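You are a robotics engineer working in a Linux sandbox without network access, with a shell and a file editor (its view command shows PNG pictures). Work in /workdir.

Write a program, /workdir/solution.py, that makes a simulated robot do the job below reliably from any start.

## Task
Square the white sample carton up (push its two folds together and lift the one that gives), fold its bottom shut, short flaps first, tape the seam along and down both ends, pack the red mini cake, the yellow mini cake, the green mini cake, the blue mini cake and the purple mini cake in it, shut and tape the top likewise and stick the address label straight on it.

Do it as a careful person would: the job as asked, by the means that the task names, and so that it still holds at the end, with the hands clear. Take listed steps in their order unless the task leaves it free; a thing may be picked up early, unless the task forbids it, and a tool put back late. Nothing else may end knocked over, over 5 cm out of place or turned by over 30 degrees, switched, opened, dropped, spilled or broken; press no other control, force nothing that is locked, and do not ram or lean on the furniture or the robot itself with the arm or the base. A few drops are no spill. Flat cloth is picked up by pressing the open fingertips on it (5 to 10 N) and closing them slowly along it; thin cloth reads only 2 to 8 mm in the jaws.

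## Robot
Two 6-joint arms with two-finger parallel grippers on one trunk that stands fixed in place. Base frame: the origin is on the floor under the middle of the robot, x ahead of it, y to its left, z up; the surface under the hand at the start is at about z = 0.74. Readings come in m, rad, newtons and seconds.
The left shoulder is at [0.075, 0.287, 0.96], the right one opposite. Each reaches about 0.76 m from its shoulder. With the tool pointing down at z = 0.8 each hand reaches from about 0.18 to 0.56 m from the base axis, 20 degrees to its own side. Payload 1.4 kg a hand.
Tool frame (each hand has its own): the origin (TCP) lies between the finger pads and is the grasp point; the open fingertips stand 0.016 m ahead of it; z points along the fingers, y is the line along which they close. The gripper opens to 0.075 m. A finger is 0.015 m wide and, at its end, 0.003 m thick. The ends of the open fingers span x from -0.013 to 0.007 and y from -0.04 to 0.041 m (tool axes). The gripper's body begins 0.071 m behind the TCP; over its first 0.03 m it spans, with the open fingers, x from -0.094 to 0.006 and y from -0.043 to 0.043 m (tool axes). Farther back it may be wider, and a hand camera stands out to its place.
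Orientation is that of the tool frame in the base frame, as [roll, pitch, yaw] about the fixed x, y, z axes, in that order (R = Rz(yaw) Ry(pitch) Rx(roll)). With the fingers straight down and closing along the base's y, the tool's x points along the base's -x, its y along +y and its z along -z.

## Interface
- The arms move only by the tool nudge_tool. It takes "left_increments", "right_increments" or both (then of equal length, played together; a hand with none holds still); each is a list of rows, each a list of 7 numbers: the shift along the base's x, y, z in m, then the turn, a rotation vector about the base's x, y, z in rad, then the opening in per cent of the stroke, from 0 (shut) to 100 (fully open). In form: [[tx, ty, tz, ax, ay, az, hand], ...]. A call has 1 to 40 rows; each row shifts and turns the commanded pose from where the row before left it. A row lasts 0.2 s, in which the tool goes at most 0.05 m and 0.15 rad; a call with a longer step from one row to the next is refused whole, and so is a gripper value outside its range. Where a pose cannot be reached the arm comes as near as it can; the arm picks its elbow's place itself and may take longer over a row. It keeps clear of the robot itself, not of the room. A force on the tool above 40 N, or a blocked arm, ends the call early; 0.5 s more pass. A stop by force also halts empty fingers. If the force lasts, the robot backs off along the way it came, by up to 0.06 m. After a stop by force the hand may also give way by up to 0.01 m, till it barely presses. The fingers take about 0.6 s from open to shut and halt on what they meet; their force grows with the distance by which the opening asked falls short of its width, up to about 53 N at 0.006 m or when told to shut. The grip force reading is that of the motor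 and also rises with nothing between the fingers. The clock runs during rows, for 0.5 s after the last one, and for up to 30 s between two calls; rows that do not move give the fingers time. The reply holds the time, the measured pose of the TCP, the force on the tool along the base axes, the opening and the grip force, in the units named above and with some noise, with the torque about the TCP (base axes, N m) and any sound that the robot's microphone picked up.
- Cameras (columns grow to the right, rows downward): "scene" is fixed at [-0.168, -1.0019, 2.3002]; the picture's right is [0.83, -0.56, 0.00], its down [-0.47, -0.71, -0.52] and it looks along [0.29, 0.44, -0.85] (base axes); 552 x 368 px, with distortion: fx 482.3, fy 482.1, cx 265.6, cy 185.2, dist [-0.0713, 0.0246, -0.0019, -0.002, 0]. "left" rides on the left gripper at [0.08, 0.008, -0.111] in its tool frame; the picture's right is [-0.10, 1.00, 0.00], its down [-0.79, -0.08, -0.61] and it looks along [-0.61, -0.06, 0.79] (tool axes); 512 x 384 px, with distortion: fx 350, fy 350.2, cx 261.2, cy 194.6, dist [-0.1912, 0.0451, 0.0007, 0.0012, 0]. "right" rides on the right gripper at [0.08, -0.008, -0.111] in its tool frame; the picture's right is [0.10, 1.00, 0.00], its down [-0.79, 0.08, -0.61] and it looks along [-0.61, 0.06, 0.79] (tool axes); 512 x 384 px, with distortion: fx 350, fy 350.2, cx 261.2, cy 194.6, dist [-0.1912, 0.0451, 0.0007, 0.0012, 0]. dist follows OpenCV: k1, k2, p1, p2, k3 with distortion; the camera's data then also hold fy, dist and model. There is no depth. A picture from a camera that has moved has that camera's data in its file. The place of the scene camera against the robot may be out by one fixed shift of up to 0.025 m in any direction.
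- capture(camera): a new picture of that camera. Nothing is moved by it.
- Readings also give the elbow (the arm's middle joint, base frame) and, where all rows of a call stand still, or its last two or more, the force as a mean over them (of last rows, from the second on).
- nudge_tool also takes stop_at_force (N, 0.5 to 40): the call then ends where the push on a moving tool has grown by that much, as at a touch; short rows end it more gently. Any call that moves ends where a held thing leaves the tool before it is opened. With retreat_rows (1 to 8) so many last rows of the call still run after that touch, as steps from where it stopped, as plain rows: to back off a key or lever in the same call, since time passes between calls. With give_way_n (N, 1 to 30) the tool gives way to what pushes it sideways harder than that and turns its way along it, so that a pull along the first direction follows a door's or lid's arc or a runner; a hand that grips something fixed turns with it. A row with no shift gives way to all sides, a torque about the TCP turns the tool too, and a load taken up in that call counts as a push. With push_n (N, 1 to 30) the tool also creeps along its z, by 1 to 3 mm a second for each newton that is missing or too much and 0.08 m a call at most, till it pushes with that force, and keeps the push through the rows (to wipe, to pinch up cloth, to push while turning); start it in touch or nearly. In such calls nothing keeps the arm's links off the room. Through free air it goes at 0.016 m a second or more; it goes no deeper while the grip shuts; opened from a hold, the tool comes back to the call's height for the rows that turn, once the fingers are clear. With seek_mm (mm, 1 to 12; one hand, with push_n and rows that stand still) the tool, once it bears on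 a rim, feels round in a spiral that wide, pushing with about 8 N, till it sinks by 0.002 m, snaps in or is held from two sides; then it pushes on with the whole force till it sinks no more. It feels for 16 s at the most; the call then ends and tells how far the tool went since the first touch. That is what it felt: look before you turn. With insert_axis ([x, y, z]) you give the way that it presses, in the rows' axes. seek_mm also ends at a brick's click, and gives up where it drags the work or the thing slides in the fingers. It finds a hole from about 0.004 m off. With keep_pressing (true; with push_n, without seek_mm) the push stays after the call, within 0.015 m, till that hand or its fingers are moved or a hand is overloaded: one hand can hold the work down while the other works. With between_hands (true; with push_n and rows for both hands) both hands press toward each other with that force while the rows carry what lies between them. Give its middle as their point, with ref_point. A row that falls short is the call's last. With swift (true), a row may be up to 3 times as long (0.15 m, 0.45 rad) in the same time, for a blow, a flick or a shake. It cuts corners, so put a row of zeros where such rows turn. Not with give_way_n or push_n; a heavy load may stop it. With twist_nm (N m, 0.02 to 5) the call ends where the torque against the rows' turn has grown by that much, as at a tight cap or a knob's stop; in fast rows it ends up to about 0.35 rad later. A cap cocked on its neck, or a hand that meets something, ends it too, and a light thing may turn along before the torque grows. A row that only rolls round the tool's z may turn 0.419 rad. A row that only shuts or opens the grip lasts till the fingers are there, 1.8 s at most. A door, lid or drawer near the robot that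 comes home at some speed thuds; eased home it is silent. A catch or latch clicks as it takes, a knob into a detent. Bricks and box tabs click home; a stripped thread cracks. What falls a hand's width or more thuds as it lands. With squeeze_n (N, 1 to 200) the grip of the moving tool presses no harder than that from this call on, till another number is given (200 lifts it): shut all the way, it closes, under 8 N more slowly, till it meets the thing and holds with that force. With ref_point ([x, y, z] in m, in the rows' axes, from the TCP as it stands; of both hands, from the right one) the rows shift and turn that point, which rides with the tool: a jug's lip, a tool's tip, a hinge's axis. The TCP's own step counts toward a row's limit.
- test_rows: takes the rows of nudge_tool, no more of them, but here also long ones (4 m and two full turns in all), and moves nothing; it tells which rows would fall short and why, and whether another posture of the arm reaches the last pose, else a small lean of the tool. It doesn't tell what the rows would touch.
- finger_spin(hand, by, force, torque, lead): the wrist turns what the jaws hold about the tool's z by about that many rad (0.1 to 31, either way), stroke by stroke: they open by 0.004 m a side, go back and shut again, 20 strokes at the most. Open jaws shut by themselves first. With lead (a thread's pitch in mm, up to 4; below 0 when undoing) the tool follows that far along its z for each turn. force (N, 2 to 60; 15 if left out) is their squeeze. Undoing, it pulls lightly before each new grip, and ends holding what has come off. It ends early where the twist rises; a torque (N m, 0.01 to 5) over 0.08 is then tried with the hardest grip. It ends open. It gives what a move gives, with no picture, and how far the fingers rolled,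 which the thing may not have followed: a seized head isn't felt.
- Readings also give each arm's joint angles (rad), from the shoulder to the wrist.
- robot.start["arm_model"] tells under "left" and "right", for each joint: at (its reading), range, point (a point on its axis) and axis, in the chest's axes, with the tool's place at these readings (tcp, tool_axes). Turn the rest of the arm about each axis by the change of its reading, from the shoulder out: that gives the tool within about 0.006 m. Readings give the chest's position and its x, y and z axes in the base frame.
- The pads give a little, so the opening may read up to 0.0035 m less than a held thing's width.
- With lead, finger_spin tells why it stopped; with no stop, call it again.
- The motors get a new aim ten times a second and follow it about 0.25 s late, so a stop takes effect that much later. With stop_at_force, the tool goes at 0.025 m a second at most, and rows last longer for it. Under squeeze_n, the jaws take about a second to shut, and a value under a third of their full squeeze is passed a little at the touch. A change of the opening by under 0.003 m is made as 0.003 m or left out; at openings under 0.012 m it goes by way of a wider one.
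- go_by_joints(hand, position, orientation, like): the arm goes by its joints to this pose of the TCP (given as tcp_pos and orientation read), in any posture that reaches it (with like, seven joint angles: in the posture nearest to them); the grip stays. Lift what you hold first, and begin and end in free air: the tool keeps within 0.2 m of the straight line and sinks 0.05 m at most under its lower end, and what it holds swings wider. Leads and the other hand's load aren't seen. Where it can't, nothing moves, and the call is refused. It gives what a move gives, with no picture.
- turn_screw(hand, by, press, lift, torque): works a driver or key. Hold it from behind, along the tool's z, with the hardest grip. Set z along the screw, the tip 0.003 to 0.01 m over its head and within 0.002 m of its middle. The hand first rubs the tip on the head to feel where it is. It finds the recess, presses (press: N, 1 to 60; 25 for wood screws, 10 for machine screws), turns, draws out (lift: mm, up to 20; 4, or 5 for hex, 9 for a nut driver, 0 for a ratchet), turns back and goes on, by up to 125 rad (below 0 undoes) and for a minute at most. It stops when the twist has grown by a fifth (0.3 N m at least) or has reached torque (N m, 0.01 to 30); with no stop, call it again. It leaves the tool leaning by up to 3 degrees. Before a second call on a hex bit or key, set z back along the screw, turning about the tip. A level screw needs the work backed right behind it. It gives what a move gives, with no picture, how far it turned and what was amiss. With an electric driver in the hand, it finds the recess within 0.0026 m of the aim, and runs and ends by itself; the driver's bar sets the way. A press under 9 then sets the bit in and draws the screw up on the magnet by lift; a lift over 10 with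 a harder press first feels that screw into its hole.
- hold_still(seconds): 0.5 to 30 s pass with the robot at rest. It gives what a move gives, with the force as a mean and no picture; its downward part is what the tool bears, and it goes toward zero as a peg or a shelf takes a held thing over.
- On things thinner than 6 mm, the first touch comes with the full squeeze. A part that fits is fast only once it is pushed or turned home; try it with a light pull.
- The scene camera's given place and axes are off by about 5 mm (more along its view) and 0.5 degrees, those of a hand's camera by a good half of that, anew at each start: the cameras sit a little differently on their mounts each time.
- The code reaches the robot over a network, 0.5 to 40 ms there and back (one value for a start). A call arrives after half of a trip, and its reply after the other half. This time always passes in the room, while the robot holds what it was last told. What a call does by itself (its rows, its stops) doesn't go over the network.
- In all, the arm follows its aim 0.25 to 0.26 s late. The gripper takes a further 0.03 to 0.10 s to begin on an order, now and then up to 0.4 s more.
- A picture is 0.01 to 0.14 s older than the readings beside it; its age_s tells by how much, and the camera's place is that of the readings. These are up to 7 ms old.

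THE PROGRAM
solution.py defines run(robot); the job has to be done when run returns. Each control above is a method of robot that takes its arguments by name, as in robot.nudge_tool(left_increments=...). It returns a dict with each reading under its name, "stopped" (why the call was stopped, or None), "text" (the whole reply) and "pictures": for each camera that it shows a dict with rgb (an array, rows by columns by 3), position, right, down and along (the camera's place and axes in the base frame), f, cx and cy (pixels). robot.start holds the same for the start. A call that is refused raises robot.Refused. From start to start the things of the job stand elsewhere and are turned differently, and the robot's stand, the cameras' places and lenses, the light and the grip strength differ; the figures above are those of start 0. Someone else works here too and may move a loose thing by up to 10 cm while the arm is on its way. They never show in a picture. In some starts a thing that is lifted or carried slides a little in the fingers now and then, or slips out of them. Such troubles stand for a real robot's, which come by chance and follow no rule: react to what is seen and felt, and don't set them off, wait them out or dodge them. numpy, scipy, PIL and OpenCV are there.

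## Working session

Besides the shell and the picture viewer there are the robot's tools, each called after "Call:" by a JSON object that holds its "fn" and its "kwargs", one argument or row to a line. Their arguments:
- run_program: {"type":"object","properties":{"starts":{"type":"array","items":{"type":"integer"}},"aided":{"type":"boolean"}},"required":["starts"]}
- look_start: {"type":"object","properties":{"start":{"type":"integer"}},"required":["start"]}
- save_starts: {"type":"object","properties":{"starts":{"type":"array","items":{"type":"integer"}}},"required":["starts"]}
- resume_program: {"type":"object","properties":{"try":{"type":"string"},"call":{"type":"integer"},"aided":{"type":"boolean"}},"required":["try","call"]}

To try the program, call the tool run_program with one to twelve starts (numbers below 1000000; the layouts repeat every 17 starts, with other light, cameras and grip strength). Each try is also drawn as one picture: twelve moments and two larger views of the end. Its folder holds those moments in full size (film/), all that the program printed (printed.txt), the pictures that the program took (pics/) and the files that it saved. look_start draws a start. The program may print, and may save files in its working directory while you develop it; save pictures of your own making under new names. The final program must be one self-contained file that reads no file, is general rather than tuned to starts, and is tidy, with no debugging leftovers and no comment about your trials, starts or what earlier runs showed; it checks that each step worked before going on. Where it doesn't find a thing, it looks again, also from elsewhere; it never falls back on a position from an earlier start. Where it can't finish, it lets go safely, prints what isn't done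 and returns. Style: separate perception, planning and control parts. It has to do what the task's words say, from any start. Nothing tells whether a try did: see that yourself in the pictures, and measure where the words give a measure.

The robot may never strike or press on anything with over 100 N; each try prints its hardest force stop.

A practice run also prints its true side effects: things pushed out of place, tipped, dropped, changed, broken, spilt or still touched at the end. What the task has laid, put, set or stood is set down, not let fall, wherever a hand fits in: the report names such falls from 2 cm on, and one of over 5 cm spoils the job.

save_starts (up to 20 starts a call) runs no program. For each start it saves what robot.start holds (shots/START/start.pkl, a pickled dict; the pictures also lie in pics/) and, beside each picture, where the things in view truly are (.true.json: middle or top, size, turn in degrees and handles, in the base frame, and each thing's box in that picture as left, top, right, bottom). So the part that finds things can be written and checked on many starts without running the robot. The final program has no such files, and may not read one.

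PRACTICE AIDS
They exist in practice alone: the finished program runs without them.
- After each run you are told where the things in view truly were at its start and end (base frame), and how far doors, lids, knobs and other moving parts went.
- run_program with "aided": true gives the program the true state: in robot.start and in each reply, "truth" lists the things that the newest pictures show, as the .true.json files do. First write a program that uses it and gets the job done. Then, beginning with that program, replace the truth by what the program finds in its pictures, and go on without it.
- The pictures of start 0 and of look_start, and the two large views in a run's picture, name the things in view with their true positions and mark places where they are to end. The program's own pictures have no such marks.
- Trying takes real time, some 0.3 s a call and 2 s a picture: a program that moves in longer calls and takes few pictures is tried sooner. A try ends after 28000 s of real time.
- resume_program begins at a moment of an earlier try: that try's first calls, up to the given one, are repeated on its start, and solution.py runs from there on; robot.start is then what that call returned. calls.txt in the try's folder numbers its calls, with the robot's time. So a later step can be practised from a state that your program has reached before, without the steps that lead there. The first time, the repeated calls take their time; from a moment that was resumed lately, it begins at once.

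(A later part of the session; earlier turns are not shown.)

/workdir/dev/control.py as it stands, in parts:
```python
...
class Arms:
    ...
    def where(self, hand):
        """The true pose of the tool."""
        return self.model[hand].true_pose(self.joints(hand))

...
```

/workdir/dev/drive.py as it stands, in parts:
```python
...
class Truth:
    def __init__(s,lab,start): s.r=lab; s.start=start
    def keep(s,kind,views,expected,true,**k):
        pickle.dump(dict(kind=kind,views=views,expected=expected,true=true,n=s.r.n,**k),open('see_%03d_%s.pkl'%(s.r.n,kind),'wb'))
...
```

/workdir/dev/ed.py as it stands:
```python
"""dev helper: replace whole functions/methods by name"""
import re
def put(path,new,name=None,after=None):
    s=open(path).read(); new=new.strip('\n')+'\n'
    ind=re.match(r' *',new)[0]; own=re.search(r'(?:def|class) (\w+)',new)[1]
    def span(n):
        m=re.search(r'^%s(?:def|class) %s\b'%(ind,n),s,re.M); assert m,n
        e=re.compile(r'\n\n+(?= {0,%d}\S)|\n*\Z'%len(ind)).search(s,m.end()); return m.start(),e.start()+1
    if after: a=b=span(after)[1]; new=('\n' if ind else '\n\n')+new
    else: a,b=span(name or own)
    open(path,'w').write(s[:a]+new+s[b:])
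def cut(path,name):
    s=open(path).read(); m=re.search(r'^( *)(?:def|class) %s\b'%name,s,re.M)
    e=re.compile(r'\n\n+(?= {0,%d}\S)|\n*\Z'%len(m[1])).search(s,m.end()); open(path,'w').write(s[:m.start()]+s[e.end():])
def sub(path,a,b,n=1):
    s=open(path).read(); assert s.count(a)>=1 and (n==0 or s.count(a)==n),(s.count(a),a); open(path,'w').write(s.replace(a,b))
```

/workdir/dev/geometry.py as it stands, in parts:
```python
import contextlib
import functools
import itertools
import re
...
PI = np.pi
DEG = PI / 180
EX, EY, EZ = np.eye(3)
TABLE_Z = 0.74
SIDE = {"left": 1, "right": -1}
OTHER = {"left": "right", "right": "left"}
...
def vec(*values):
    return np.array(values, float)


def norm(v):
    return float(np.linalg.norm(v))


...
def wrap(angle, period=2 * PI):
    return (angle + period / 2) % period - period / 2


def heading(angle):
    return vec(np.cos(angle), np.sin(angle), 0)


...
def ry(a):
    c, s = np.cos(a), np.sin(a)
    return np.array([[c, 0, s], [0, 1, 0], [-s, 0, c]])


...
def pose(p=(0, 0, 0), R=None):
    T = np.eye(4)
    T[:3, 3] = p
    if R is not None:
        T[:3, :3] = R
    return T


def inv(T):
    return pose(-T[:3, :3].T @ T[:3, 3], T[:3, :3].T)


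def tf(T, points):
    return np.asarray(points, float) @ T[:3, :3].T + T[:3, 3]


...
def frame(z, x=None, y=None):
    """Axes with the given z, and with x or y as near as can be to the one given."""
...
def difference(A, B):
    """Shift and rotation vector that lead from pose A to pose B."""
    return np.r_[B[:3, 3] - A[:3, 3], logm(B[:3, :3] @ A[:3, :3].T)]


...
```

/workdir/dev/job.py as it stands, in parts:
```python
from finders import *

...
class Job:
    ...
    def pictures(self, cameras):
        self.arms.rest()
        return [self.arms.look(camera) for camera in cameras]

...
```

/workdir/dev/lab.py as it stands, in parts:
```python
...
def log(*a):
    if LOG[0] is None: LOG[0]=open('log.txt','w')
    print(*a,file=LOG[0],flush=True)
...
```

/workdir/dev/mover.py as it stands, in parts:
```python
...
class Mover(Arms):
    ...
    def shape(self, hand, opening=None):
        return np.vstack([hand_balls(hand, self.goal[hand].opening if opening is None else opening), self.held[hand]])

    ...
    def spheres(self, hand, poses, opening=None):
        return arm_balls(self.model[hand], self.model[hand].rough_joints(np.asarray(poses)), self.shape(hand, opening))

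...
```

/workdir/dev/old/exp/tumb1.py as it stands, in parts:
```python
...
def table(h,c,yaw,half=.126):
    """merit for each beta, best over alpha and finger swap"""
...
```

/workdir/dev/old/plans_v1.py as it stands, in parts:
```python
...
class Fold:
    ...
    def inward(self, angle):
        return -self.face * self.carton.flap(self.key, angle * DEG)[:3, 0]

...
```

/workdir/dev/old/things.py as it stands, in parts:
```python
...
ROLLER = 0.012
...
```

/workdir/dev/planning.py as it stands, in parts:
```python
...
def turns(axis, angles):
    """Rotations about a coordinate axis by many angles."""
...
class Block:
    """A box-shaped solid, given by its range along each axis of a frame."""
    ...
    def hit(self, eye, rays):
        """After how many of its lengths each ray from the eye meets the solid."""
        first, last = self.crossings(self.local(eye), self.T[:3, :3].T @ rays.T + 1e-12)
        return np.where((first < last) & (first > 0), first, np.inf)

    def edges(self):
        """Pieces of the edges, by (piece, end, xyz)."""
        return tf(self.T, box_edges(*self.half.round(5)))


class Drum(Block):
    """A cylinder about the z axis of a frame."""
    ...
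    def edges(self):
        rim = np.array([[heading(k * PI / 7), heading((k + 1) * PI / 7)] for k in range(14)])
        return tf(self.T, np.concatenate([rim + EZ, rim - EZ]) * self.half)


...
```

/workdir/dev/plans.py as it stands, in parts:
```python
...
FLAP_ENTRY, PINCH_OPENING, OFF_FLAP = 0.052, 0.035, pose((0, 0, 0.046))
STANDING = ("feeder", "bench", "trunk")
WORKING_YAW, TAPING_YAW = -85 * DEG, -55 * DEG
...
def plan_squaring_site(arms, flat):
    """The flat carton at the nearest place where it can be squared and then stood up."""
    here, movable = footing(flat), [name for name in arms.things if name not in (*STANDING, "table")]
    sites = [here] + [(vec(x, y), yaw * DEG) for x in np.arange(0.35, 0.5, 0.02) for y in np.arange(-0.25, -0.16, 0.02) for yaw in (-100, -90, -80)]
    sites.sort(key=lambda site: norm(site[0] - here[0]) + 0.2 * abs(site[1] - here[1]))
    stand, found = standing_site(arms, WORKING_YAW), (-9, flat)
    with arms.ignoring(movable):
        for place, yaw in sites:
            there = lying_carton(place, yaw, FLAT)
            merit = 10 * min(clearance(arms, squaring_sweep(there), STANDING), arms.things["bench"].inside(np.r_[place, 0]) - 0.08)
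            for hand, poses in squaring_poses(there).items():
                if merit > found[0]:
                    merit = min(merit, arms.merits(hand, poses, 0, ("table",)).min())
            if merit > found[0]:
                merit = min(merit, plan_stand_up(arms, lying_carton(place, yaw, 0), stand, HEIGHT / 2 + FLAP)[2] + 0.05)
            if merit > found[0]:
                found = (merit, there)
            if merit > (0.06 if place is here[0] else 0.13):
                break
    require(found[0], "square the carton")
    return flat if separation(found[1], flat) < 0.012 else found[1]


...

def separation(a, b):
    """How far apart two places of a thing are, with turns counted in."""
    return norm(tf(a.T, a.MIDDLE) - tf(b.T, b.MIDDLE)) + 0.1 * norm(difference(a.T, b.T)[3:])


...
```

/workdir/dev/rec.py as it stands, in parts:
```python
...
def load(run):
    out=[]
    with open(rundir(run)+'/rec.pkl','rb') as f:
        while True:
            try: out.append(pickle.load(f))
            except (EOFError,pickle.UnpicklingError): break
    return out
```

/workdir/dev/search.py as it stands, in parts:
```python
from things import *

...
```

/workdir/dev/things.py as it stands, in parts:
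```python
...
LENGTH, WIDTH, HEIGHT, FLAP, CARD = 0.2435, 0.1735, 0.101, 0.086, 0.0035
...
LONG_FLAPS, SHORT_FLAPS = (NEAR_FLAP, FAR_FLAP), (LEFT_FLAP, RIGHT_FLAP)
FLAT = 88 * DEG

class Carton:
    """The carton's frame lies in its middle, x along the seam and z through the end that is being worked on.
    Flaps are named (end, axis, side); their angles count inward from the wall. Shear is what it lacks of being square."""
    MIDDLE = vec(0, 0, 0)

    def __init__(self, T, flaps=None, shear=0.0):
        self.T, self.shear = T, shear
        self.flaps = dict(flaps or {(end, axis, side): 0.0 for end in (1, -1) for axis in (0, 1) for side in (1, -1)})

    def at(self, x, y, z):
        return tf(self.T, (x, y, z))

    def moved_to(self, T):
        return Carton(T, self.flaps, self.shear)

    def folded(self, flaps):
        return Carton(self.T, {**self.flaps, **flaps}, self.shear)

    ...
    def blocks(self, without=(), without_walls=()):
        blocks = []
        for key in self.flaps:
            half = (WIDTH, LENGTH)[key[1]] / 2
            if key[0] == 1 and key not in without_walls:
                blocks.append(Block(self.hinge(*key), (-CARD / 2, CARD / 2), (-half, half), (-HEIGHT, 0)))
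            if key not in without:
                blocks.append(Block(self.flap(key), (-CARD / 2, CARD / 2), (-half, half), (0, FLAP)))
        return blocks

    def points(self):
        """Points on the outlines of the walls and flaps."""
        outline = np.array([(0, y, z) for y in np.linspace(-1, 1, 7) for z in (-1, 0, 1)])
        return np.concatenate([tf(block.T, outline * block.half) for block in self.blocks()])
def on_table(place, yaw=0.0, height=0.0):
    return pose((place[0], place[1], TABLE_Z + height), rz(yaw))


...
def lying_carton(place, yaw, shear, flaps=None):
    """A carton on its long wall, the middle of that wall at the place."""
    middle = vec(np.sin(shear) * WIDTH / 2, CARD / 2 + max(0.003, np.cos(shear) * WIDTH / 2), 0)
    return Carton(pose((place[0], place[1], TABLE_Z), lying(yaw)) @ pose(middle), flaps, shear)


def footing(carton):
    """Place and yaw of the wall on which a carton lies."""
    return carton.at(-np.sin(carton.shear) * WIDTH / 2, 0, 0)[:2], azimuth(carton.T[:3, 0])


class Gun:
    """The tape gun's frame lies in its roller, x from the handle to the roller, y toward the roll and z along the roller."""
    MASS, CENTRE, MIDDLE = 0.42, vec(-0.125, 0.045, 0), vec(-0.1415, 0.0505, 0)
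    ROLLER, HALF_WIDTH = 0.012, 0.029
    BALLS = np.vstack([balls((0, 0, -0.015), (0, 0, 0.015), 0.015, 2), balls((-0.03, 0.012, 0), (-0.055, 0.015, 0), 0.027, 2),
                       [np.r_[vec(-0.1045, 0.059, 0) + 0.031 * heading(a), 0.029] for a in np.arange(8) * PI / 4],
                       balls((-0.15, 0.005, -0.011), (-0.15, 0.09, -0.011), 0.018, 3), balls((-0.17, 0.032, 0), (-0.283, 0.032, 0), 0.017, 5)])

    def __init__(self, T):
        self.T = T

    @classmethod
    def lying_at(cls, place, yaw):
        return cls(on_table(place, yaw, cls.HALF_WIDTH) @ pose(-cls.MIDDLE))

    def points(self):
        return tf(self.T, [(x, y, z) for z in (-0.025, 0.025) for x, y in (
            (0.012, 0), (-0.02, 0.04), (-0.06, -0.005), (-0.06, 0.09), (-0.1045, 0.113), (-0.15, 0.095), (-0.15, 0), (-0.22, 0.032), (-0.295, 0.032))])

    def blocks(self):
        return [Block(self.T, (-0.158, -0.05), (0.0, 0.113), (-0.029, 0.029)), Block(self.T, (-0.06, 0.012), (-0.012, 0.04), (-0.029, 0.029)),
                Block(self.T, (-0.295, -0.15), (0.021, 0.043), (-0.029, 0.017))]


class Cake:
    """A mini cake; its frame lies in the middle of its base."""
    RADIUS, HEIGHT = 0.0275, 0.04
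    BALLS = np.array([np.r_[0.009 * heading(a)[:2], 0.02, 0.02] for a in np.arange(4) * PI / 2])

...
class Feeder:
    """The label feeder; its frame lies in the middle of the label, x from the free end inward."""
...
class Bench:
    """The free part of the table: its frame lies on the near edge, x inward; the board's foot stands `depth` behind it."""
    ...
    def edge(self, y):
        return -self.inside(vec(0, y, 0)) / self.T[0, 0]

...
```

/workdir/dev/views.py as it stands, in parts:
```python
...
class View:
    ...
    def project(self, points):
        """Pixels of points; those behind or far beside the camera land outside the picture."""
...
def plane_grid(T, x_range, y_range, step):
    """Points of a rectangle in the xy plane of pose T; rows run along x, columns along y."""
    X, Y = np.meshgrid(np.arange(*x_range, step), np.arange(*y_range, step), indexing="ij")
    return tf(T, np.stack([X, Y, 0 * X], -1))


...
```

View /workdir/tmp/m.png

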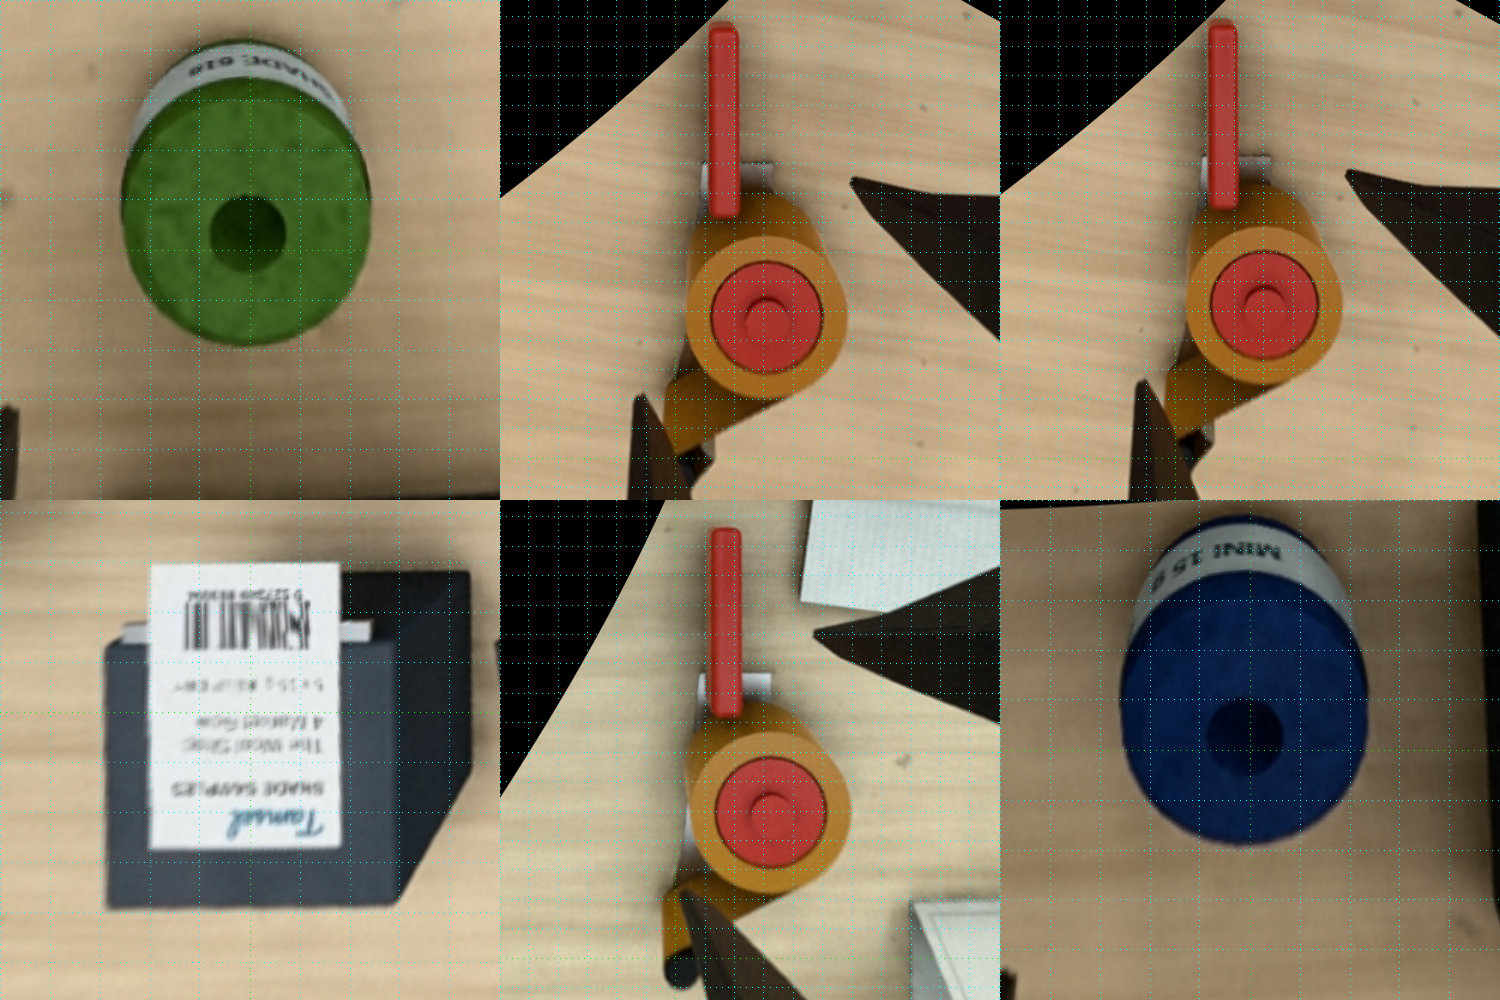

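```bash
cd /workdir/dev && cat > /tmp/e3.py <<'EOF'
from ed import *
s=open('things.py').read()
s=s.replace('''class Carton:
''','''class Thing:
    """Something on the table. Its blocks keep the arms away; its solids say how it looks."""
    MIDDLE, SIZE = vec(0, 0, 0), 0.1

    def __init__(self, T):
        self.T = T

    @property
    def middle(self):
        return tf(self.T, self.MIDDLE)

    def at(self, x, y, z):
        return tf(self.T, (x, y, z))

    def moved_to(self, T):
        twin = copy.copy(self)
        twin.T = T
        return twin


class Carton(Thing):
''')
s=s.replace('''    MIDDLE = vec(0, 0, 0)

    def __init__(self, T, flaps=None, shear=0.0):
        self.T, self.shear = T, shear
''','''    SIZE = 0.25

    def __init__(self, T, flaps=None, shear=0.0):
        super().__init__(T)
        self.shear = shear
''')
s=s.replace('''    def at(self, x, y, z):
        return tf(self.T, (x, y, z))

    def moved_to(self, T):
        return Carton(T, self.flaps, self.shear)

''','')
s=s.replace("(-half, half), (-HEIGHT, 0)))",'(-half, half), (-HEIGHT, 0), "white"))').replace("(-half, half), (0, FLAP)))",'(-half, half), (0, FLAP), "white"))')
s=s.replace('''        return blocks

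    def points(self):''','''        return blocks

    solids = blocks

    def points(self):''')
s=s.replace("class Gun:","class Gun(Thing):").replace('''    ROLLER, HALF_WIDTH = 0.012, 0.029''','''    ROLLER, HALF_WIDTH, SIZE = 0.012, 0.029, 0.16''')
s=s.replace('''    def __init__(self, T):
        self.T = T

    @classmethod''','''    @classmethod''')
s=s.replace('''(0.021, 0.043), (-0.029, 0.017))]
''','''(0.021, 0.043), (-0.029, 0.017))]

    def solids(self):
        axle = self.T @ pose((-0.1045, 0.059, 0))
        return [Block(self.T, (-0.295, -0.168), (0.0215, 0.0425), (-0.017, 0.017), "red"),
                Drum(axle, 0.036, (0.02, 0.0245), "red"), Drum(axle, 0.053, (-0.024, 0.024), "brown")]
''')
open('things.py','w').write(s)
put('things.py','''class Cake(Thing):
    """A mini cake; its frame lies in the middle of its base."""
    RADIUS, HEIGHT, MIDDLE, SIZE = 0.0275, 0.04, vec(0, 0, 0.02), 0.06
    BALLS = np.array([np.r_[0.009 * heading(a)[:2], 0.02, 0.02] for a in np.arange(4) * PI / 2])

    def __init__(self, T, colour):
        super().__init__(T)
        self.colour = colour

    def blocks(self):
        return [Drum(self.T, self.RADIUS, (0, self.HEIGHT))]

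    def solids(self):
        return [Drum(self.T, 0.025, (0.028, 0.04), self.colour), Drum(self.T, 0.0078, (0.035, 0.0402), self.colour),
                Drum(self.T, 0.0265, (0.005, 0.029), "white")]
''')
put('things.py','''class Feeder(Thing):
    """The label feeder; its frame lies in the middle of the label, x from the free end inward."""
    LABEL, HEIGHT, MIDDLE = vec(0.114, 0.076), 0.075, vec(0.02, 0, -0.02)

    def blocks(self):
        return [Block(self.T, (-0.033, 0.087), (-0.06, 0.06), (-self.HEIGHT, 0)), self.solids()[1]]

    def solids(self):
        return [Block(self.T, (-0.026, 0.081), (-0.058, 0.058), (-self.HEIGHT, -0.001), "black"),
                Block(self.T, (-0.057, 0.057), (-0.038, 0.038), (-0.0005, 0), "white")]
''')
put('things.py','''class Board(Thing):
    """The board with the instructions; its frame lies in the middle of its foot, x away from the robot."""

    def blocks(self):
        return [Block(self.T @ pose(R=ry(12 * DEG)), (0, 0.2), (-0.23, 0.23), (-0.1, 0.33))]
''',after='Bench')
put('things.py','''class Bench(Thing):
    """The table top; its frame lies on the near edge, x inward."""

    def inside(self, points):
        """How far points lie behind the near edge."""
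        return tf(inv(self.T), points)[..., 0]

    def blocks(self):
        return [Block(self.T, (0.68, 1), (-1, 1), (0, 0.2))]
''')
sub('geometry.py','import contextlib\n','import contextlib\nimport copy\n')
sub('plans.py','STANDING = ("feeder", "bench", "trunk")','STANDING = ("feeder", "bench", "board", "trunk")')
EOF
./py /tmp/e3.py; cat > finders.py <<'EOF'
from things import *


# =====================================================================================
# Perception: finding the things
# =====================================================================================
COLOURS = ("red", "yellow", "green", "blue", "purple")
HUES = {"red": (0, 14, 0.5), "brown": (30, 9, 0.56), "yellow": (47, 9, 0.56), "green": (100, 32, 0.3),
        "blue": (225, 18, 0.52), "purple": (302, 26, 0.33), "wood": (35, 14, 0.18)}
WOOD = vec(0.96, 0.85, 0.72)


class Palette:
    """What white looks like to a hand's camera, and which of its pixels the open gripper covers."""

    def __init__(self, views):
        grid = plane_grid(on_table((0, 0)), (0.3, 0.7), (-0.8, 0.4), 0.01)
        rgb = np.concatenate([view.sample(view.rgb, view.project(grid)).reshape(-1, 3) for view in views]) + 1.0
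        r, g, b = np.log(rgb).T
        self.white = np.median(rgb[(rgb[:, 0] > 100) & (np.abs(r - b - 0.32) < 0.17) & (2 * g > r + b)], 0) / WOOD
        value = np.sort([(view.rgb / self.white).max(2) for view in views], 0)
        dark = cv2.morphologyEx(((value[-2] < 0.5) & (value[-4] < 0.4)).astype(np.uint8), cv2.MORPH_CLOSE, np.ones((15, 15)))
        self.gripper = cv2.dilate(dark, np.ones((9, 9))) > 0


class Evidence:
    """What the pixels of a view say about colours and edges. Dark pixels on the spheres (of the other arm) say nothing."""

    def __init__(self, view, palette, spheres=None, on_wood=None):
        self.view, self.maps = view, {}
        self.rgb = cv2.GaussianBlur((view.rgb / palette.white).astype(np.float32), (0, 0), 0.7)
        height, width = self.rgb.shape[:2]
        pixels = np.mgrid[1.5:height:4, 1.5:width:4][::-1].transpose(1, 2, 0)
        rays = view.rays(pixels.reshape(-1, 2))
        rays /= np.linalg.norm(rays, axis=1)[:, None]

        def as_image(values):
            return cv2.resize(values.reshape(pixels.shape[:2]).astype(np.float32), (width, height))

        hidden = palette.gripper
        if spheres is not None:
            centres, radii = spheres[0][0] - view.eye, spheres[1] + 0.008
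            behind = (rays @ centres.T > np.sqrt(np.maximum((centres ** 2).sum(1) - radii ** 2, 0))).any(1)
            hidden = hidden | (cv2.dilate(as_image(behind) * (self.rgb.max(2) < 0.5), np.ones((9, 9))) > 0)
        self.known = np.pad(~hidden[3:-3, 3:-3], 3).astype(np.float32)
        ground = view.eye + rays * ((TABLE_Z - view.eye[2]) / np.minimum(rays[:, 2:], -1e-6))
        self.on_wood = 1.0 if on_wood is None else as_image(on_wood(ground))

    def colour(self, name):
        """An image that is 1 where the view speaks for this colour and -1 where it speaks against it."""
        if name not in self.maps:
            hue, saturation, value = cv2.split(cv2.cvtColor(self.rgb, cv2.COLOR_RGB2HSV))
            if name == "white":
                pale = saturation < 0.18
                verdict = np.where(pale, 0.15 + 0.85 * self.on_wood, np.minimum(self.colour("brown"), 0)) * (value > 0.28)
            elif name == "black":
                verdict = np.where((value < 0.45) & (saturation * value < 0.15), 1, -1)
            else:
                middle, spread, least = HUES[name]
                verdict = np.where((np.abs(wrap(hue - middle, 360)) < spread) & (saturation > least) & (saturation * value > 0.07), 1, -1)
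            self.maps[name] = (verdict * self.known).astype(np.float32)
        return self.maps[name]

    def shades(self, blur):
        """Brightness, warmth and greenness, blurred."""
        if blur not in self.maps:
            mixture = np.array([[0.3, 0.4, 0.3], [1.5, 0, -1.5], [-0.75, 1.5, -0.75]], np.float32)
            self.maps[blur] = cv2.GaussianBlur(cv2.transform(np.log(self.rgb + 0.08), mixture), (0, 0), blur)
        return self.maps[blur]

    def colour_at(self, name, points):
        """The verdicts on a colour at points given by (row, column, xyz)."""
        return self.view.sample(self.colour(name), self.view.project(points))

    def edges_at(self, pieces, blur):
        """How clearly pieces of edge, given by (row, column, end, xyz), show; below 0 where they do not."""
        ends = self.view.project(pieces).astype(np.float32)
        first, along = ends[:, :, 0], ends[:, :, 1] - ends[:, :, 0]
        across = along[..., ::-1] * np.float32([1, -1]) * (blur / (np.linalg.norm(along, axis=-1, keepdims=True) + 1e-6))
        spots = [first + part * along for part in (0.15, 0.5, 0.85)]
        steps = np.array([self.view.sample(self.shades(blur), uv + across) - self.view.sample(self.shades(blur), uv - across) for uv in spots])
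        contrast = np.maximum(np.linalg.norm(steps.mean(0), axis=-1) - 0.7 * np.sqrt(steps.var(0).sum(-1)), 0)
        return (contrast / (contrast + 0.12) - 0.2) * self.view.sample(self.known, spots[0]) * self.view.sample(self.known, spots[2])


class Outline:
    """Spots on the faces and pieces of the edges of a thing that can be seen from an eye."""
    EDGE_AREA = 0.0008

    def __init__(self, thing, eye, solids=None, count=26):
        solids = solids or thing.solids()
        step = 2 * thing.SIZE / count
        screen = pose(thing.middle, frame(thing.middle - eye, x=(0.31, 0.53, 0.17)))
        rays = plane_grid(screen, (-thing.SIZE, thing.SIZE), (-thing.SIZE, thing.SIZE), step).reshape(-1, 3) - eye
        pieces = np.concatenate([solid.edges() for solid in solids])
        reach = np.array([solid.hit(eye, np.r_[rays, pieces.mean(1) - eye]) for solid in solids])
        nearest, colours = reach.min(0), np.array([solid.colour for solid in solids])[reach[:, :len(rays)].argmin(0)]
        self.pieces, nearest = pieces[nearest[len(rays):] > 0.998], nearest[:len(rays)]
        self.spots = {colour: eye + rays[chosen] * nearest[chosen, None] for colour in set(colours)
                      for chosen in [(colours == colour) & np.isfinite(nearest)] if chosen.any()}
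        self.area = step ** 2

    def agreement(self, evidence, moves, blur=None):
        """For each of the moves, the area (m2) of the thing that the evidence then speaks for; with a blur, edges count too."""
        def after(points):
            return (points.reshape(-1, 3) @ moves[:, :3, :3].transpose(0, 2, 1) + moves[:, None, :3, 3]).reshape(len(moves), *points.shape)

        total = self.area * sum(evidence.colour_at(colour, after(spots)).sum(1) for colour, spots in self.spots.items())
        if blur and len(self.pieces):
            total = total + 0.03 * evidence.edges_at(after(self.pieces), blur) @ np.linalg.norm(self.pieces[:, 1] - self.pieces[:, 0], axis=1)
        return total


def slides(about, xs, ys, angles):
    """All moves along the table by these shifts and turns."""
    x, y, angle = (values.ravel() for values in np.meshgrid(xs, ys, angles))
    moves = np.tile(np.eye(4), (len(x), 1, 1))
    moves[:, :3, :3] = turns(2, angle)
    moves[:, :3, 3] = about - moves[:, :3, :3] @ about + np.c_[x, y, 0 * x]
    return moves


def around(reach, step):
    return np.arange(-round(reach / step), round(reach / step) + 1) * step


def agreement(thing, evidences, blur, moves=np.eye(4)[None]):
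    solids = thing.solids()
    return sum(Outline(thing, evidence.view.eye, solids).agreement(evidence, moves, blur) for evidence in evidences)


def nudged(thing, evidences, step, blur):
    """The thing slid to the nearest place where it agrees best with the pictures."""
    for _ in range(3):
        steps = around(2 * step, step)
        moves = slides(thing.middle, steps, steps, [0] if isinstance(thing, Cake) else steps / (0.6 * thing.SIZE))
        last, thing = thing, thing.moved_to(moves[agreement(thing, evidences, blur, moves).argmax()] @ thing.T)
        if separation(last, thing) < 1.9 * step:
            break
    return thing


def rough_places(thing, evidences, reach, turn, count, eye=None):
    """The likeliest distinct places of a thing, by colours alone, within a reach and a turn of where it is thought to be."""
    step = 0.008 + 0.04 * thing.SIZE
    moves = slides(thing.middle, around(reach, step), around(reach, step), around(turn, step / (0.6 * thing.SIZE)))
    scores = np.zeros(len(moves))
    for evidence in evidences:
        outline = Outline(thing, evidence.view.eye if eye is None else eye, count=18)
        scores += np.concatenate([outline.agreement(evidence, moves[k:k + 2000]) for k in range(0, len(moves), 2000)])
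    marks, places = np.concatenate([moves @ np.r_[thing.middle + 0.5 * thing.SIZE * side * EX, 1] for side in (-1, 1)], 1), []
    for _ in range(count):
        places.append(thing.moved_to(moves[scores.argmax()] @ thing.T))
        scores[np.linalg.norm(marks - marks[scores.argmax()], axis=1) < 3 * step] = -9
    return places


def likeness(thing, evidences):
    """From -1 to 1: how far the pictures speak for the colours of a thing where they show it at all."""
    verdicts = np.concatenate([evidence.colour_at(colour, spots[None])[0] for evidence in evidences
                               for colour, spots in Outline(thing, evidence.view.eye).spots.items()])
    return np.sign(verdicts).sum() / max(np.count_nonzero(verdicts), 0.6 * len(verdicts) / len(evidences))


def find(thing, evidences, reach, turn, from_above=False):
    """A rigid thing near where it is thought to be, or None."""
    found = rough_places(thing, evidences, reach, turn, 2, thing.middle + EZ if from_above else None)
    for step, blur in ((0.004, 3), (0.001, 1.2)):
        found = [nudged(thing, evidences, step, blur) for thing in found]
    thing = max(found, key=lambda thing: agreement(thing, evidences, 1.2))
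    return thing if likeness(thing, evidences) > 0.45 else None


def reshaped(carton, expected, evidences, reach, step, blur):
    """The carton with the shear and the flap angles that agree best with the pictures."""
    def worth(variant):
        surprise = sum(abs(variant.flaps[key] - expected.flaps[key]) for key in variant.flaps) + abs(variant.shear - expected.shear)
        return agreement(variant, evidences, blur) - 0.001 * surprise

    carton = max((carton.sheared(min(carton.shear + change, FLAT)) for change in around(reach / 2, step / 2)), key=worth)
    for key in LONG_FLAPS + SHORT_FLAPS:
        angles = np.unique(np.clip(carton.flaps[key] + around(reach, step), -60 * DEG, (90 if key in LONG_FLAPS else 120) * DEG))
        carton = max((carton.folded({key: angle}) for angle in angles), key=worth)
    return carton


def find_carton(expected, evidences):
    found = [nudged(carton, evidences, 0.005, 4) for carton in [expected] + rough_places(expected, evidences, 0.13, 35 * DEG, 2)]
    carton = max(found, key=lambda carton: agreement(carton, evidences, 4))
    for reach, turn, step, blur in ((42, 6, 0.003, 2.5), (6, 2, 0.001, 1.3)):
        carton = nudged(reshaped(carton, expected, evidences, reach * DEG, turn * DEG, blur), evidences, step, blur)
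    return carton
EOF
cat > /tmp/e4.py <<'EOF'
from ed import *
put('things.py','''    def sheared(self, shear):
        """The carton with another shear; a lying one keeps the wall under it in place."""
        return lying_carton(*footing(self), shear, self.flaps) if self.lies else Carton(self.T, self.flaps, shear)

    @property
    def lies(self):
        return abs(self.T[2, 2]) < 0.5
''',after='folded')
cut('plans.py','separation')
put('things.py','''def separation(a, b):
    """How far apart two places of a thing are, with turns counted in."""
    return norm(a.middle - b.middle) + 0.1 * norm(difference(a.T, b.T)[3:])
''',after='carried')
sub('search.py','from things import *','from finders import *')
sub('job.py','from finders import *','from plans import *')
EOF
./py /tmp/e4.py; cat > pv.py <<'EOF'
"""perception evaluation helpers"""
from drive import *
import finders as F
def surveys(): return sorted(glob.glob('/workdir/runs/067*/see_052*'))+sorted(glob.glob('/workdir/runs/045*/see_052*'))
@functools.lru_cache(None)
def pal(start):
    d=pickle.load(open(sorted(glob.glob('/workdir/runs/*_start%d/see_052_things.pkl'%start))[-1],'rb'))
    return {h:Palette([v for v in d['views'] if v.hand==h]) for h in SIDE},d['true']['bench']
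def sample(f):
    f=f if f[0]=='/' else sorted(glob.glob('/workdir/runs/'+f))[-1]
    d=pickle.load(open(f,'rb')); P,b=pal(int(f.split('_start')[1].split('/')[0])); A=dict(zip(SIDE,d.get('arms',(None,None))))
    d['ev']=[Evidence(v,P[v.hand],A[OTHER[v.hand]],(lambda p:np.abs(b.inside(p)-.25)<.25) if d['kind']=='carton' else None) for v in d['views'] if v.hand]; return d
def overlay(e,things,cols=((0,255,0),(0,0,255),(255,0,0)),sc=1.):
    im=e.view.rgb[...,::-1].copy(); im[e.known==0,0]=110; im=cv2.resize(im,None,fx=sc,fy=sc,interpolation=cv2.INTER_AREA if sc<1 else cv2.INTER_CUBIC)
    for t,c in zip(things,itertools.cycle(cols)):
        if t is None: continue
        for a,b in (e.view.project(Outline(t,e.view.eye).pieces)+.5)*sc-.5:
            if min(a.min(),b.min())>-300: cv2.line(im,tuple(((.8*a+.2*b)*16).astype(int).tolist()),tuple(((.2*a+.8*b)*16).astype(int).tolist()),c,1,cv2.LINE_AA,4)
    return im
def sheet(ims,cols):
    ims=list(ims)
    while len(ims)%cols: ims.append(ims[0]*0)
    cv2.imwrite('/workdir/tmp/m.png',np.vstack([np.hstack(ims[i:i+cols]) for i in range(0,len(ims),cols)]))
def err(t,x): return 'NONE' if x is None else '%3.0f %3.0f %4.1f'%(*(x.middle-t.middle)[:2]*1000,difference(t.T,x.T)[5]/DEG)
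def cerr(t,c): return err(t,c)+' z%3.0f sh%4.1f fl '%((c.T-t.T)[2,3]*1000,(c.shear-t.shear)/DEG)+' '.join('%3.0f'%((c.flaps[k]-t.flaps[k])/DEG) for k in SHORT_FLAPS+LONG_FLAPS)
EOF
cat > /tmp/p1.py <<'EOF'
from pv import *
for f in sorted(glob.glob('/workdir/runs/*/see_*carton.pkl')):
    d=sample(f); t0=time.time(); c=F.find_carton(d['expected'],d['ev']); t=d['true']
    print(f[14:-11].replace('start','').replace('/see',''),'exp',cerr(t,d['expected']),'| got',cerr(t,c),'%.2f %.3f %.3f %.1fs'%(likeness(c,d['ev']),agreement(c,d['ev'],1.3)[0],agreement(t,d['ev'],1.3)[0],time.time()-t0),flush=True)
EOF
export OMP_NUM_THREADS=1 OPENBLAS_NUM_THREADS=1; ./py /tmp/p1.py
```

```text
044_15_092 exp   1  96  0.1 z 81 sh-88.0 fl   0   0  -0  -0 | got -124  82 24.2 z 77 sh-106.0 fl   0 -18  -0  -0 0.53 0.046 0.180 0.7s
044_3_113 exp  -5   3 -2.4 z -2 sh 0.0 fl   0   0   0   0 | got   4  -5  0.7 z -2 sh 0.0 fl   2 -14  -8   2 0.98 0.207 0.193 0.7s
044_3_124 exp  -5   3 -2.4 z -2 sh 0.0 fl   0   0   0   0 | got   3  -2  0.7 z -2 sh 0.0 fl   2 -16  -4   2 0.98 0.210 0.190 0.7s
044_3_135 exp  -5   3 -2.4 z -2 sh 0.0 fl   0   0   0   0 | got   4  -5  0.7 z -2 sh 0.0 fl   2 -14 -10   2 0.98 0.206 0.192 0.7s
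044_3_146 exp  -5   3 -2.3 z -2 sh 0.0 fl   0   0   0   0 | got   3  -3  1.2 z -2 sh 0.0 fl   0   0  -4   0 0.98 0.210 0.191 0.6s
045_15_094 exp   8  -3  1.4 z -2 sh 0.0 fl   0   0   0   0 | got  -3  -4  0.7 z -2 sh 0.0 fl   0  18  -2 -12 0.97 0.192 0.172 0.6s
045_15_119 exp  13  18  3.8 z  2 sh-13.6 fl   0   1   0  -2 | got  -5 -14  1.9 z  1 sh-6.6 fl -12  29   6   4 0.97 0.166 0.162 0.6s
045_3_129 exp  -2  23  3.0 z  2 sh-14.4 fl   0  -0  -0   0 | got  -6 -10 -1.6 z  2 sh-7.4 fl   8   6   7  18 0.91 0.188 0.173 0.6s
046_3_128 exp  -4  -7  0.6 z  0 sh 3.0 fl   0  -0  -0   0 | got  -3  -2  0.6 z  0 sh 2.0 fl   6   4  -5   4 0.93 0.195 0.176 0.5s
046_3_144 exp   0  -4  1.4 z  0 sh 3.7 fl   0   0   0   0 | got  -3   0  0.3 z  0 sh 0.7 fl   6  -4  -4   4 0.92 0.198 0.178 0.5s
046_3_159 exp   1  -6  1.4 z  0 sh 3.7 fl   0   0   0   0 | got  -2  -3  0.3 z  0 sh 0.7 fl   4   0  -4   4 0.91 0.198 0.174 0.6s
049_3_170 exp   7 -14  5.8 z  0 sh-9.5 fl   0   1   0 -20 | got  -1  -5  0.5 z  0 sh-1.5 fl  -4   3   0   2 0.88 0.156 0.140 0.7s
049_3_180 exp   6   1 -3.3 z  0 sh-1.9 fl   0   0 -24  -5 | got  -0  -1  1.7 z  0 sh-0.9 fl   0   2   0 -11 0.85 0.165 0.164 0.7s
049_3_190 exp  45  44 -41.6 z -0 sh-18.4 fl  94  85  -0  -1 | got  49  15 -29.4 z -0 sh-18.4 fl  76  67  22  -1 0.72 0.056 0.101 0.6s
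050_3_187 exp -11 -15 -1.9 z  0 sh 2.2 fl   0   0   0 -31 | got  -1  -3  0.8 z  0 sh 0.2 fl  -2   2   0   3 0.85 0.173 0.165 0.6s
050_3_203 exp  28  36 -24.1 z  0 sh-40.1 fl  74  92   7   0 | got -15  -3 -0.4 z  0 sh-22.1 fl  52  98  31   4 0.76 0.102 0.158 0.7s
052_3_184 exp  -2  -1 -0.0 z -0 sh 0.2 fl   0   0   5   5 | got   2  -4  0.3 z -0 sh 1.2 fl  -2   6  -1   7 0.86 0.150 0.134 0.6s
052_3_204 exp  -2  -3 -0.4 z  0 sh-1.5 fl   0   8   0   0 | got  -2  -0  1.2 z  0 sh-0.5 fl   0   2  -2   4 0.78 0.152 0.141 0.5s
052_3_223 exp  -1   2  0.4 z -0 sh-2.3 fl  11   0   0   0 | got  -4  -3  0.1 z -0 sh 0.7 fl   1   0   0   0 0.75 0.144 0.129 0.5s
053_3_203 exp   0  -6 -0.6 z  0 sh-0.1 fl   0  -1   0   0 | got  -2  -1  0.2 z  0 sh-0.1 fl   0  -1   0   4 0.74 0.142 0.138 0.5s
053_3_221 exp  -2   7  1.4 z  0 sh-2.4 fl   0 -10   0  -0 | got  -2   1 -0.9 z  0 sh-1.4 fl   2   2  -2   6 0.88 0.177 0.168 0.5s
053_3_253 exp   6  42 -13.3 z -0 sh 0.0 fl  10   7  -0  30 | got   1   1 -0.3 z -0 sh 0.0 fl   2   1   2   4 0.93 0.166 0.160 0.6s
053_3_273 exp -164 -78  2.3 z 48 sh 4.6 fl  76  92  46  19 | got -25 -20  8.3 z 48 sh 6.6 fl  48  68  46  21 0.91 0.072 0.111 0.6s
054_3_254 exp   1   5 -2.1 z -0 sh 0.0 fl   1   7  -0  -1 | got   0   0  1.7 z -0 sh 1.0 fl   3   1  -2   1 0.88 0.162 0.152 0.6s
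054_3_274 exp  -6  -2  2.6 z  0 sh 0.3 fl  -3   0  -2   7 | got  -1  -2  0.7 z  0 sh-0.7 fl   1   2  -0   1 0.92 0.146 0.127 0.5s
054_3_281 exp  -1  -1 -0.0 z -0 sh-0.1 fl   0  -3   0  -0 | got  -5   1 -0.0 z -0 sh-0.1 fl   6  -3   0 -22 0.93 0.107 0.097 0.5s
055_3_329 exp  -5   1 -1.9 z  0 sh 0.0 fl   0   0  -0   0 | got  -1  -7  0.8 z  0 sh-1.0 fl  -4  -6 -22 -18 0.86 0.127 0.106 0.5s
055_3_347 exp -40  -6 -36.8 z  0 sh 0.0 fl   0   0   0   0 | got  -2  -3  0.6 z  0 sh-1.0 fl  -2 -38 -34  -2 0.85 0.109 0.096 0.5s
056_3_331 exp   1   1 -0.0 z  0 sh 0.0 fl   0   0  -0   0 | got  -2  -2  0.4 z  0 sh 2.0 fl   2   6  -4 -14 0.88 0.128 0.106 0.5s
056_3_342 exp   6   1 -12.4 z -0 sh 0.0 fl   0   0   0   0 | got   0  -4  0.9 z -0 sh 0.0 fl  -4  24 -12 -12 0.88 0.116 0.097 0.5s
057_3_343 exp  -2   5 -5.9 z -0 sh 0.0 fl   0   0   0   0 | got  -3  -1  0.2 z -0 sh 1.0 fl   0  10 -12 -12 0.86 0.115 0.097 0.5s
057_3_357 exp  25  -3 -1.6 z-43 sh-4.2 fl -89 -92 -88 -90 | got  38  -3 -1.6 z-48 sh-4.2 fl -89 -86 -70 -70 0.84 0.110 0.096 0.5s
061_3_343 exp  -4   2 -7.6 z -0 sh 0.0 fl   0   0   0   0 | got  -2  -4  0.8 z -0 sh 0.0 fl  -2  10 -10 -12 0.85 0.110 0.092 0.5s
061_3_354 exp  -4  -0 -4.2 z  0 sh 0.0 fl   0   0   0   0 | got  -2  -2  0.0 z  0 sh 1.0 fl   0  -4  -0 -10 0.94 0.118 0.096 0.5s
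061_3_370 exp 211  43  1.5 z-48 sh-4.2 fl -89 -92 -88 -90 | got  41  -9  2.4 z-48 sh 2.8 fl -107 -104 -124 -80 0.82 0.057 0.052 0.6s
062_3_342 exp  -6   4 -2.0 z -0 sh 0.0 fl   0   0   0   0 | got   0  -4  0.7 z -0 sh 1.0 fl   0  -4 -20 -16 0.76 0.114 0.102 0.5s
062_3_356 exp  95  27 -20.0 z -0 sh 0.0 fl   0   0   0   0 | got  -1   1 -1.6 z  0 sh-1.0 fl  12  -4   4   2 0.95 0.120 0.115 0.5s
062_3_368 exp  29   2  2.3 z -0 sh 0.0 fl   0   0   1 -16 | got   1  -5  0.4 z -0 sh 0.0 fl  -2   6  -1   2 0.90 0.172 0.159 0.6s
062_3_382 exp  -5  -0  0.9 z  0 sh 2.1 fl   0   0   5  -0 | got   3  -5  1.3 z  0 sh 4.1 fl  -2   6  -1   6 0.92 0.181 0.173 0.6s
062_3_527 exp   7   2 -0.1 z -0 sh 0.0 fl  -0  -2  -0  -0 | got  -1  -3  0.3 z -0 sh 0.0 fl  -2   0  -0   4 0.78 0.172 0.152 0.6s
062_3_545 exp   0  -1  0.5 z  0 sh 0.0 fl   0   1  -0   0 | got   0   1  0.1 z  0 sh-1.0 fl   0   1  -2   6 0.80 0.179 0.167 0.5s
062_3_577 exp  -1   2 -0.8 z -0 sh 0.0 fl  -2   0   0  -2 | got  -2  -0  0.4 z -0 sh 0.0 fl   0   2   0  -2 0.88 0.165 0.155 0.5s
062_3_596 exp  -7   1  2.9 z -0 sh 0.0 fl   0  -0  -3   9 | got  -2  -0  0.7 z -0 sh 0.0 fl   2  -0  -3   1 0.84 0.140 0.129 0.5s
062_3_603 exp   0   0 -0.0 z  0 sh 0.0 fl   0   0  -0  -0 | got  -2   2  1.1 z  0 sh 2.0 fl   0  -8  -0 -34 0.80 0.104 0.099 0.5s
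064_3_596 exp  -7   1  2.5 z -0 sh 0.0 fl   0  -0  -3   9 | got  -2  -0  1.0 z -0 sh 0.0 fl   2  -0  -1   1 0.81 0.137 0.128 0.5s
064_3_609 exp  -1   1  0.6 z  0 sh 0.0 fl   0   0   0   0 | got  -1  -3  1.0 z  0 sh 0.0 fl   2   0   0   0 0.92 0.139 0.125 0.5s
064_3_616 exp  -0   0  0.0 z  0 sh 0.0 fl   0   0  -0   0 | got  -2  -1  0.8 z  0 sh 0.0 fl   4  -6  -0 -38 0.87 0.101 0.096 0.4s
064_3_666 exp   0  -0  0.0 z  0 sh 0.0 fl   0   0   0  -0 | got  -1  -5  0.4 z  0 sh 0.0 fl   2  -4 -26 -18 0.80 0.109 0.091 0.4s
064_3_699 exp   0   1 -0.0 z -0 sh 0.0 fl   0   0   0   0 | got  -1  -3  0.3 z -0 sh 0.0 fl  22 -24  -2 -16 0.84 0.111 0.107 0.4s
065_3_664 exp   0   0  0.0 z  0 sh 0.0 fl   0   0   0  -0 | got  -1  -6  0.4 z  0 sh-1.0 fl   2 -28 -26  -0 0.88 0.059 0.041 0.4s
066_3_670 exp   0  -0  0.0 z  0 sh 0.0 fl   0   0   0  -0 | got  -2  -4  0.0 z  0 sh 0.0 fl   2  -4 -28 -18 0.78 0.109 0.091 0.5s
```

```bash
cd /workdir/dev && cat > ov.py <<'EOF'
"""ov.py [t|f|b] scale cols PATTERN...: overlays (found green, truth red)"""
from pv import *
mode,sc,cols=sys.argv[1],float(sys.argv[2]),int(sys.argv[3]); ims=[]
for g in sys.argv[4:]:
    r,s,n=g.split('_'); d=sample('%03d_start%s/see_%03d*'%(int(r),s,int(n))); c=F.find_carton(d['expected'],d['ev']) if mode!='t' else None
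    ims+=[overlay(e,[c,d['true'] if mode!='f' else None],sc=sc) for e in d['ev']]
sheet(ims,cols)
EOF
python ov.py t 1.5 2 45_3_129 56_3_331 62_3_382
```

```text
(no output)
```

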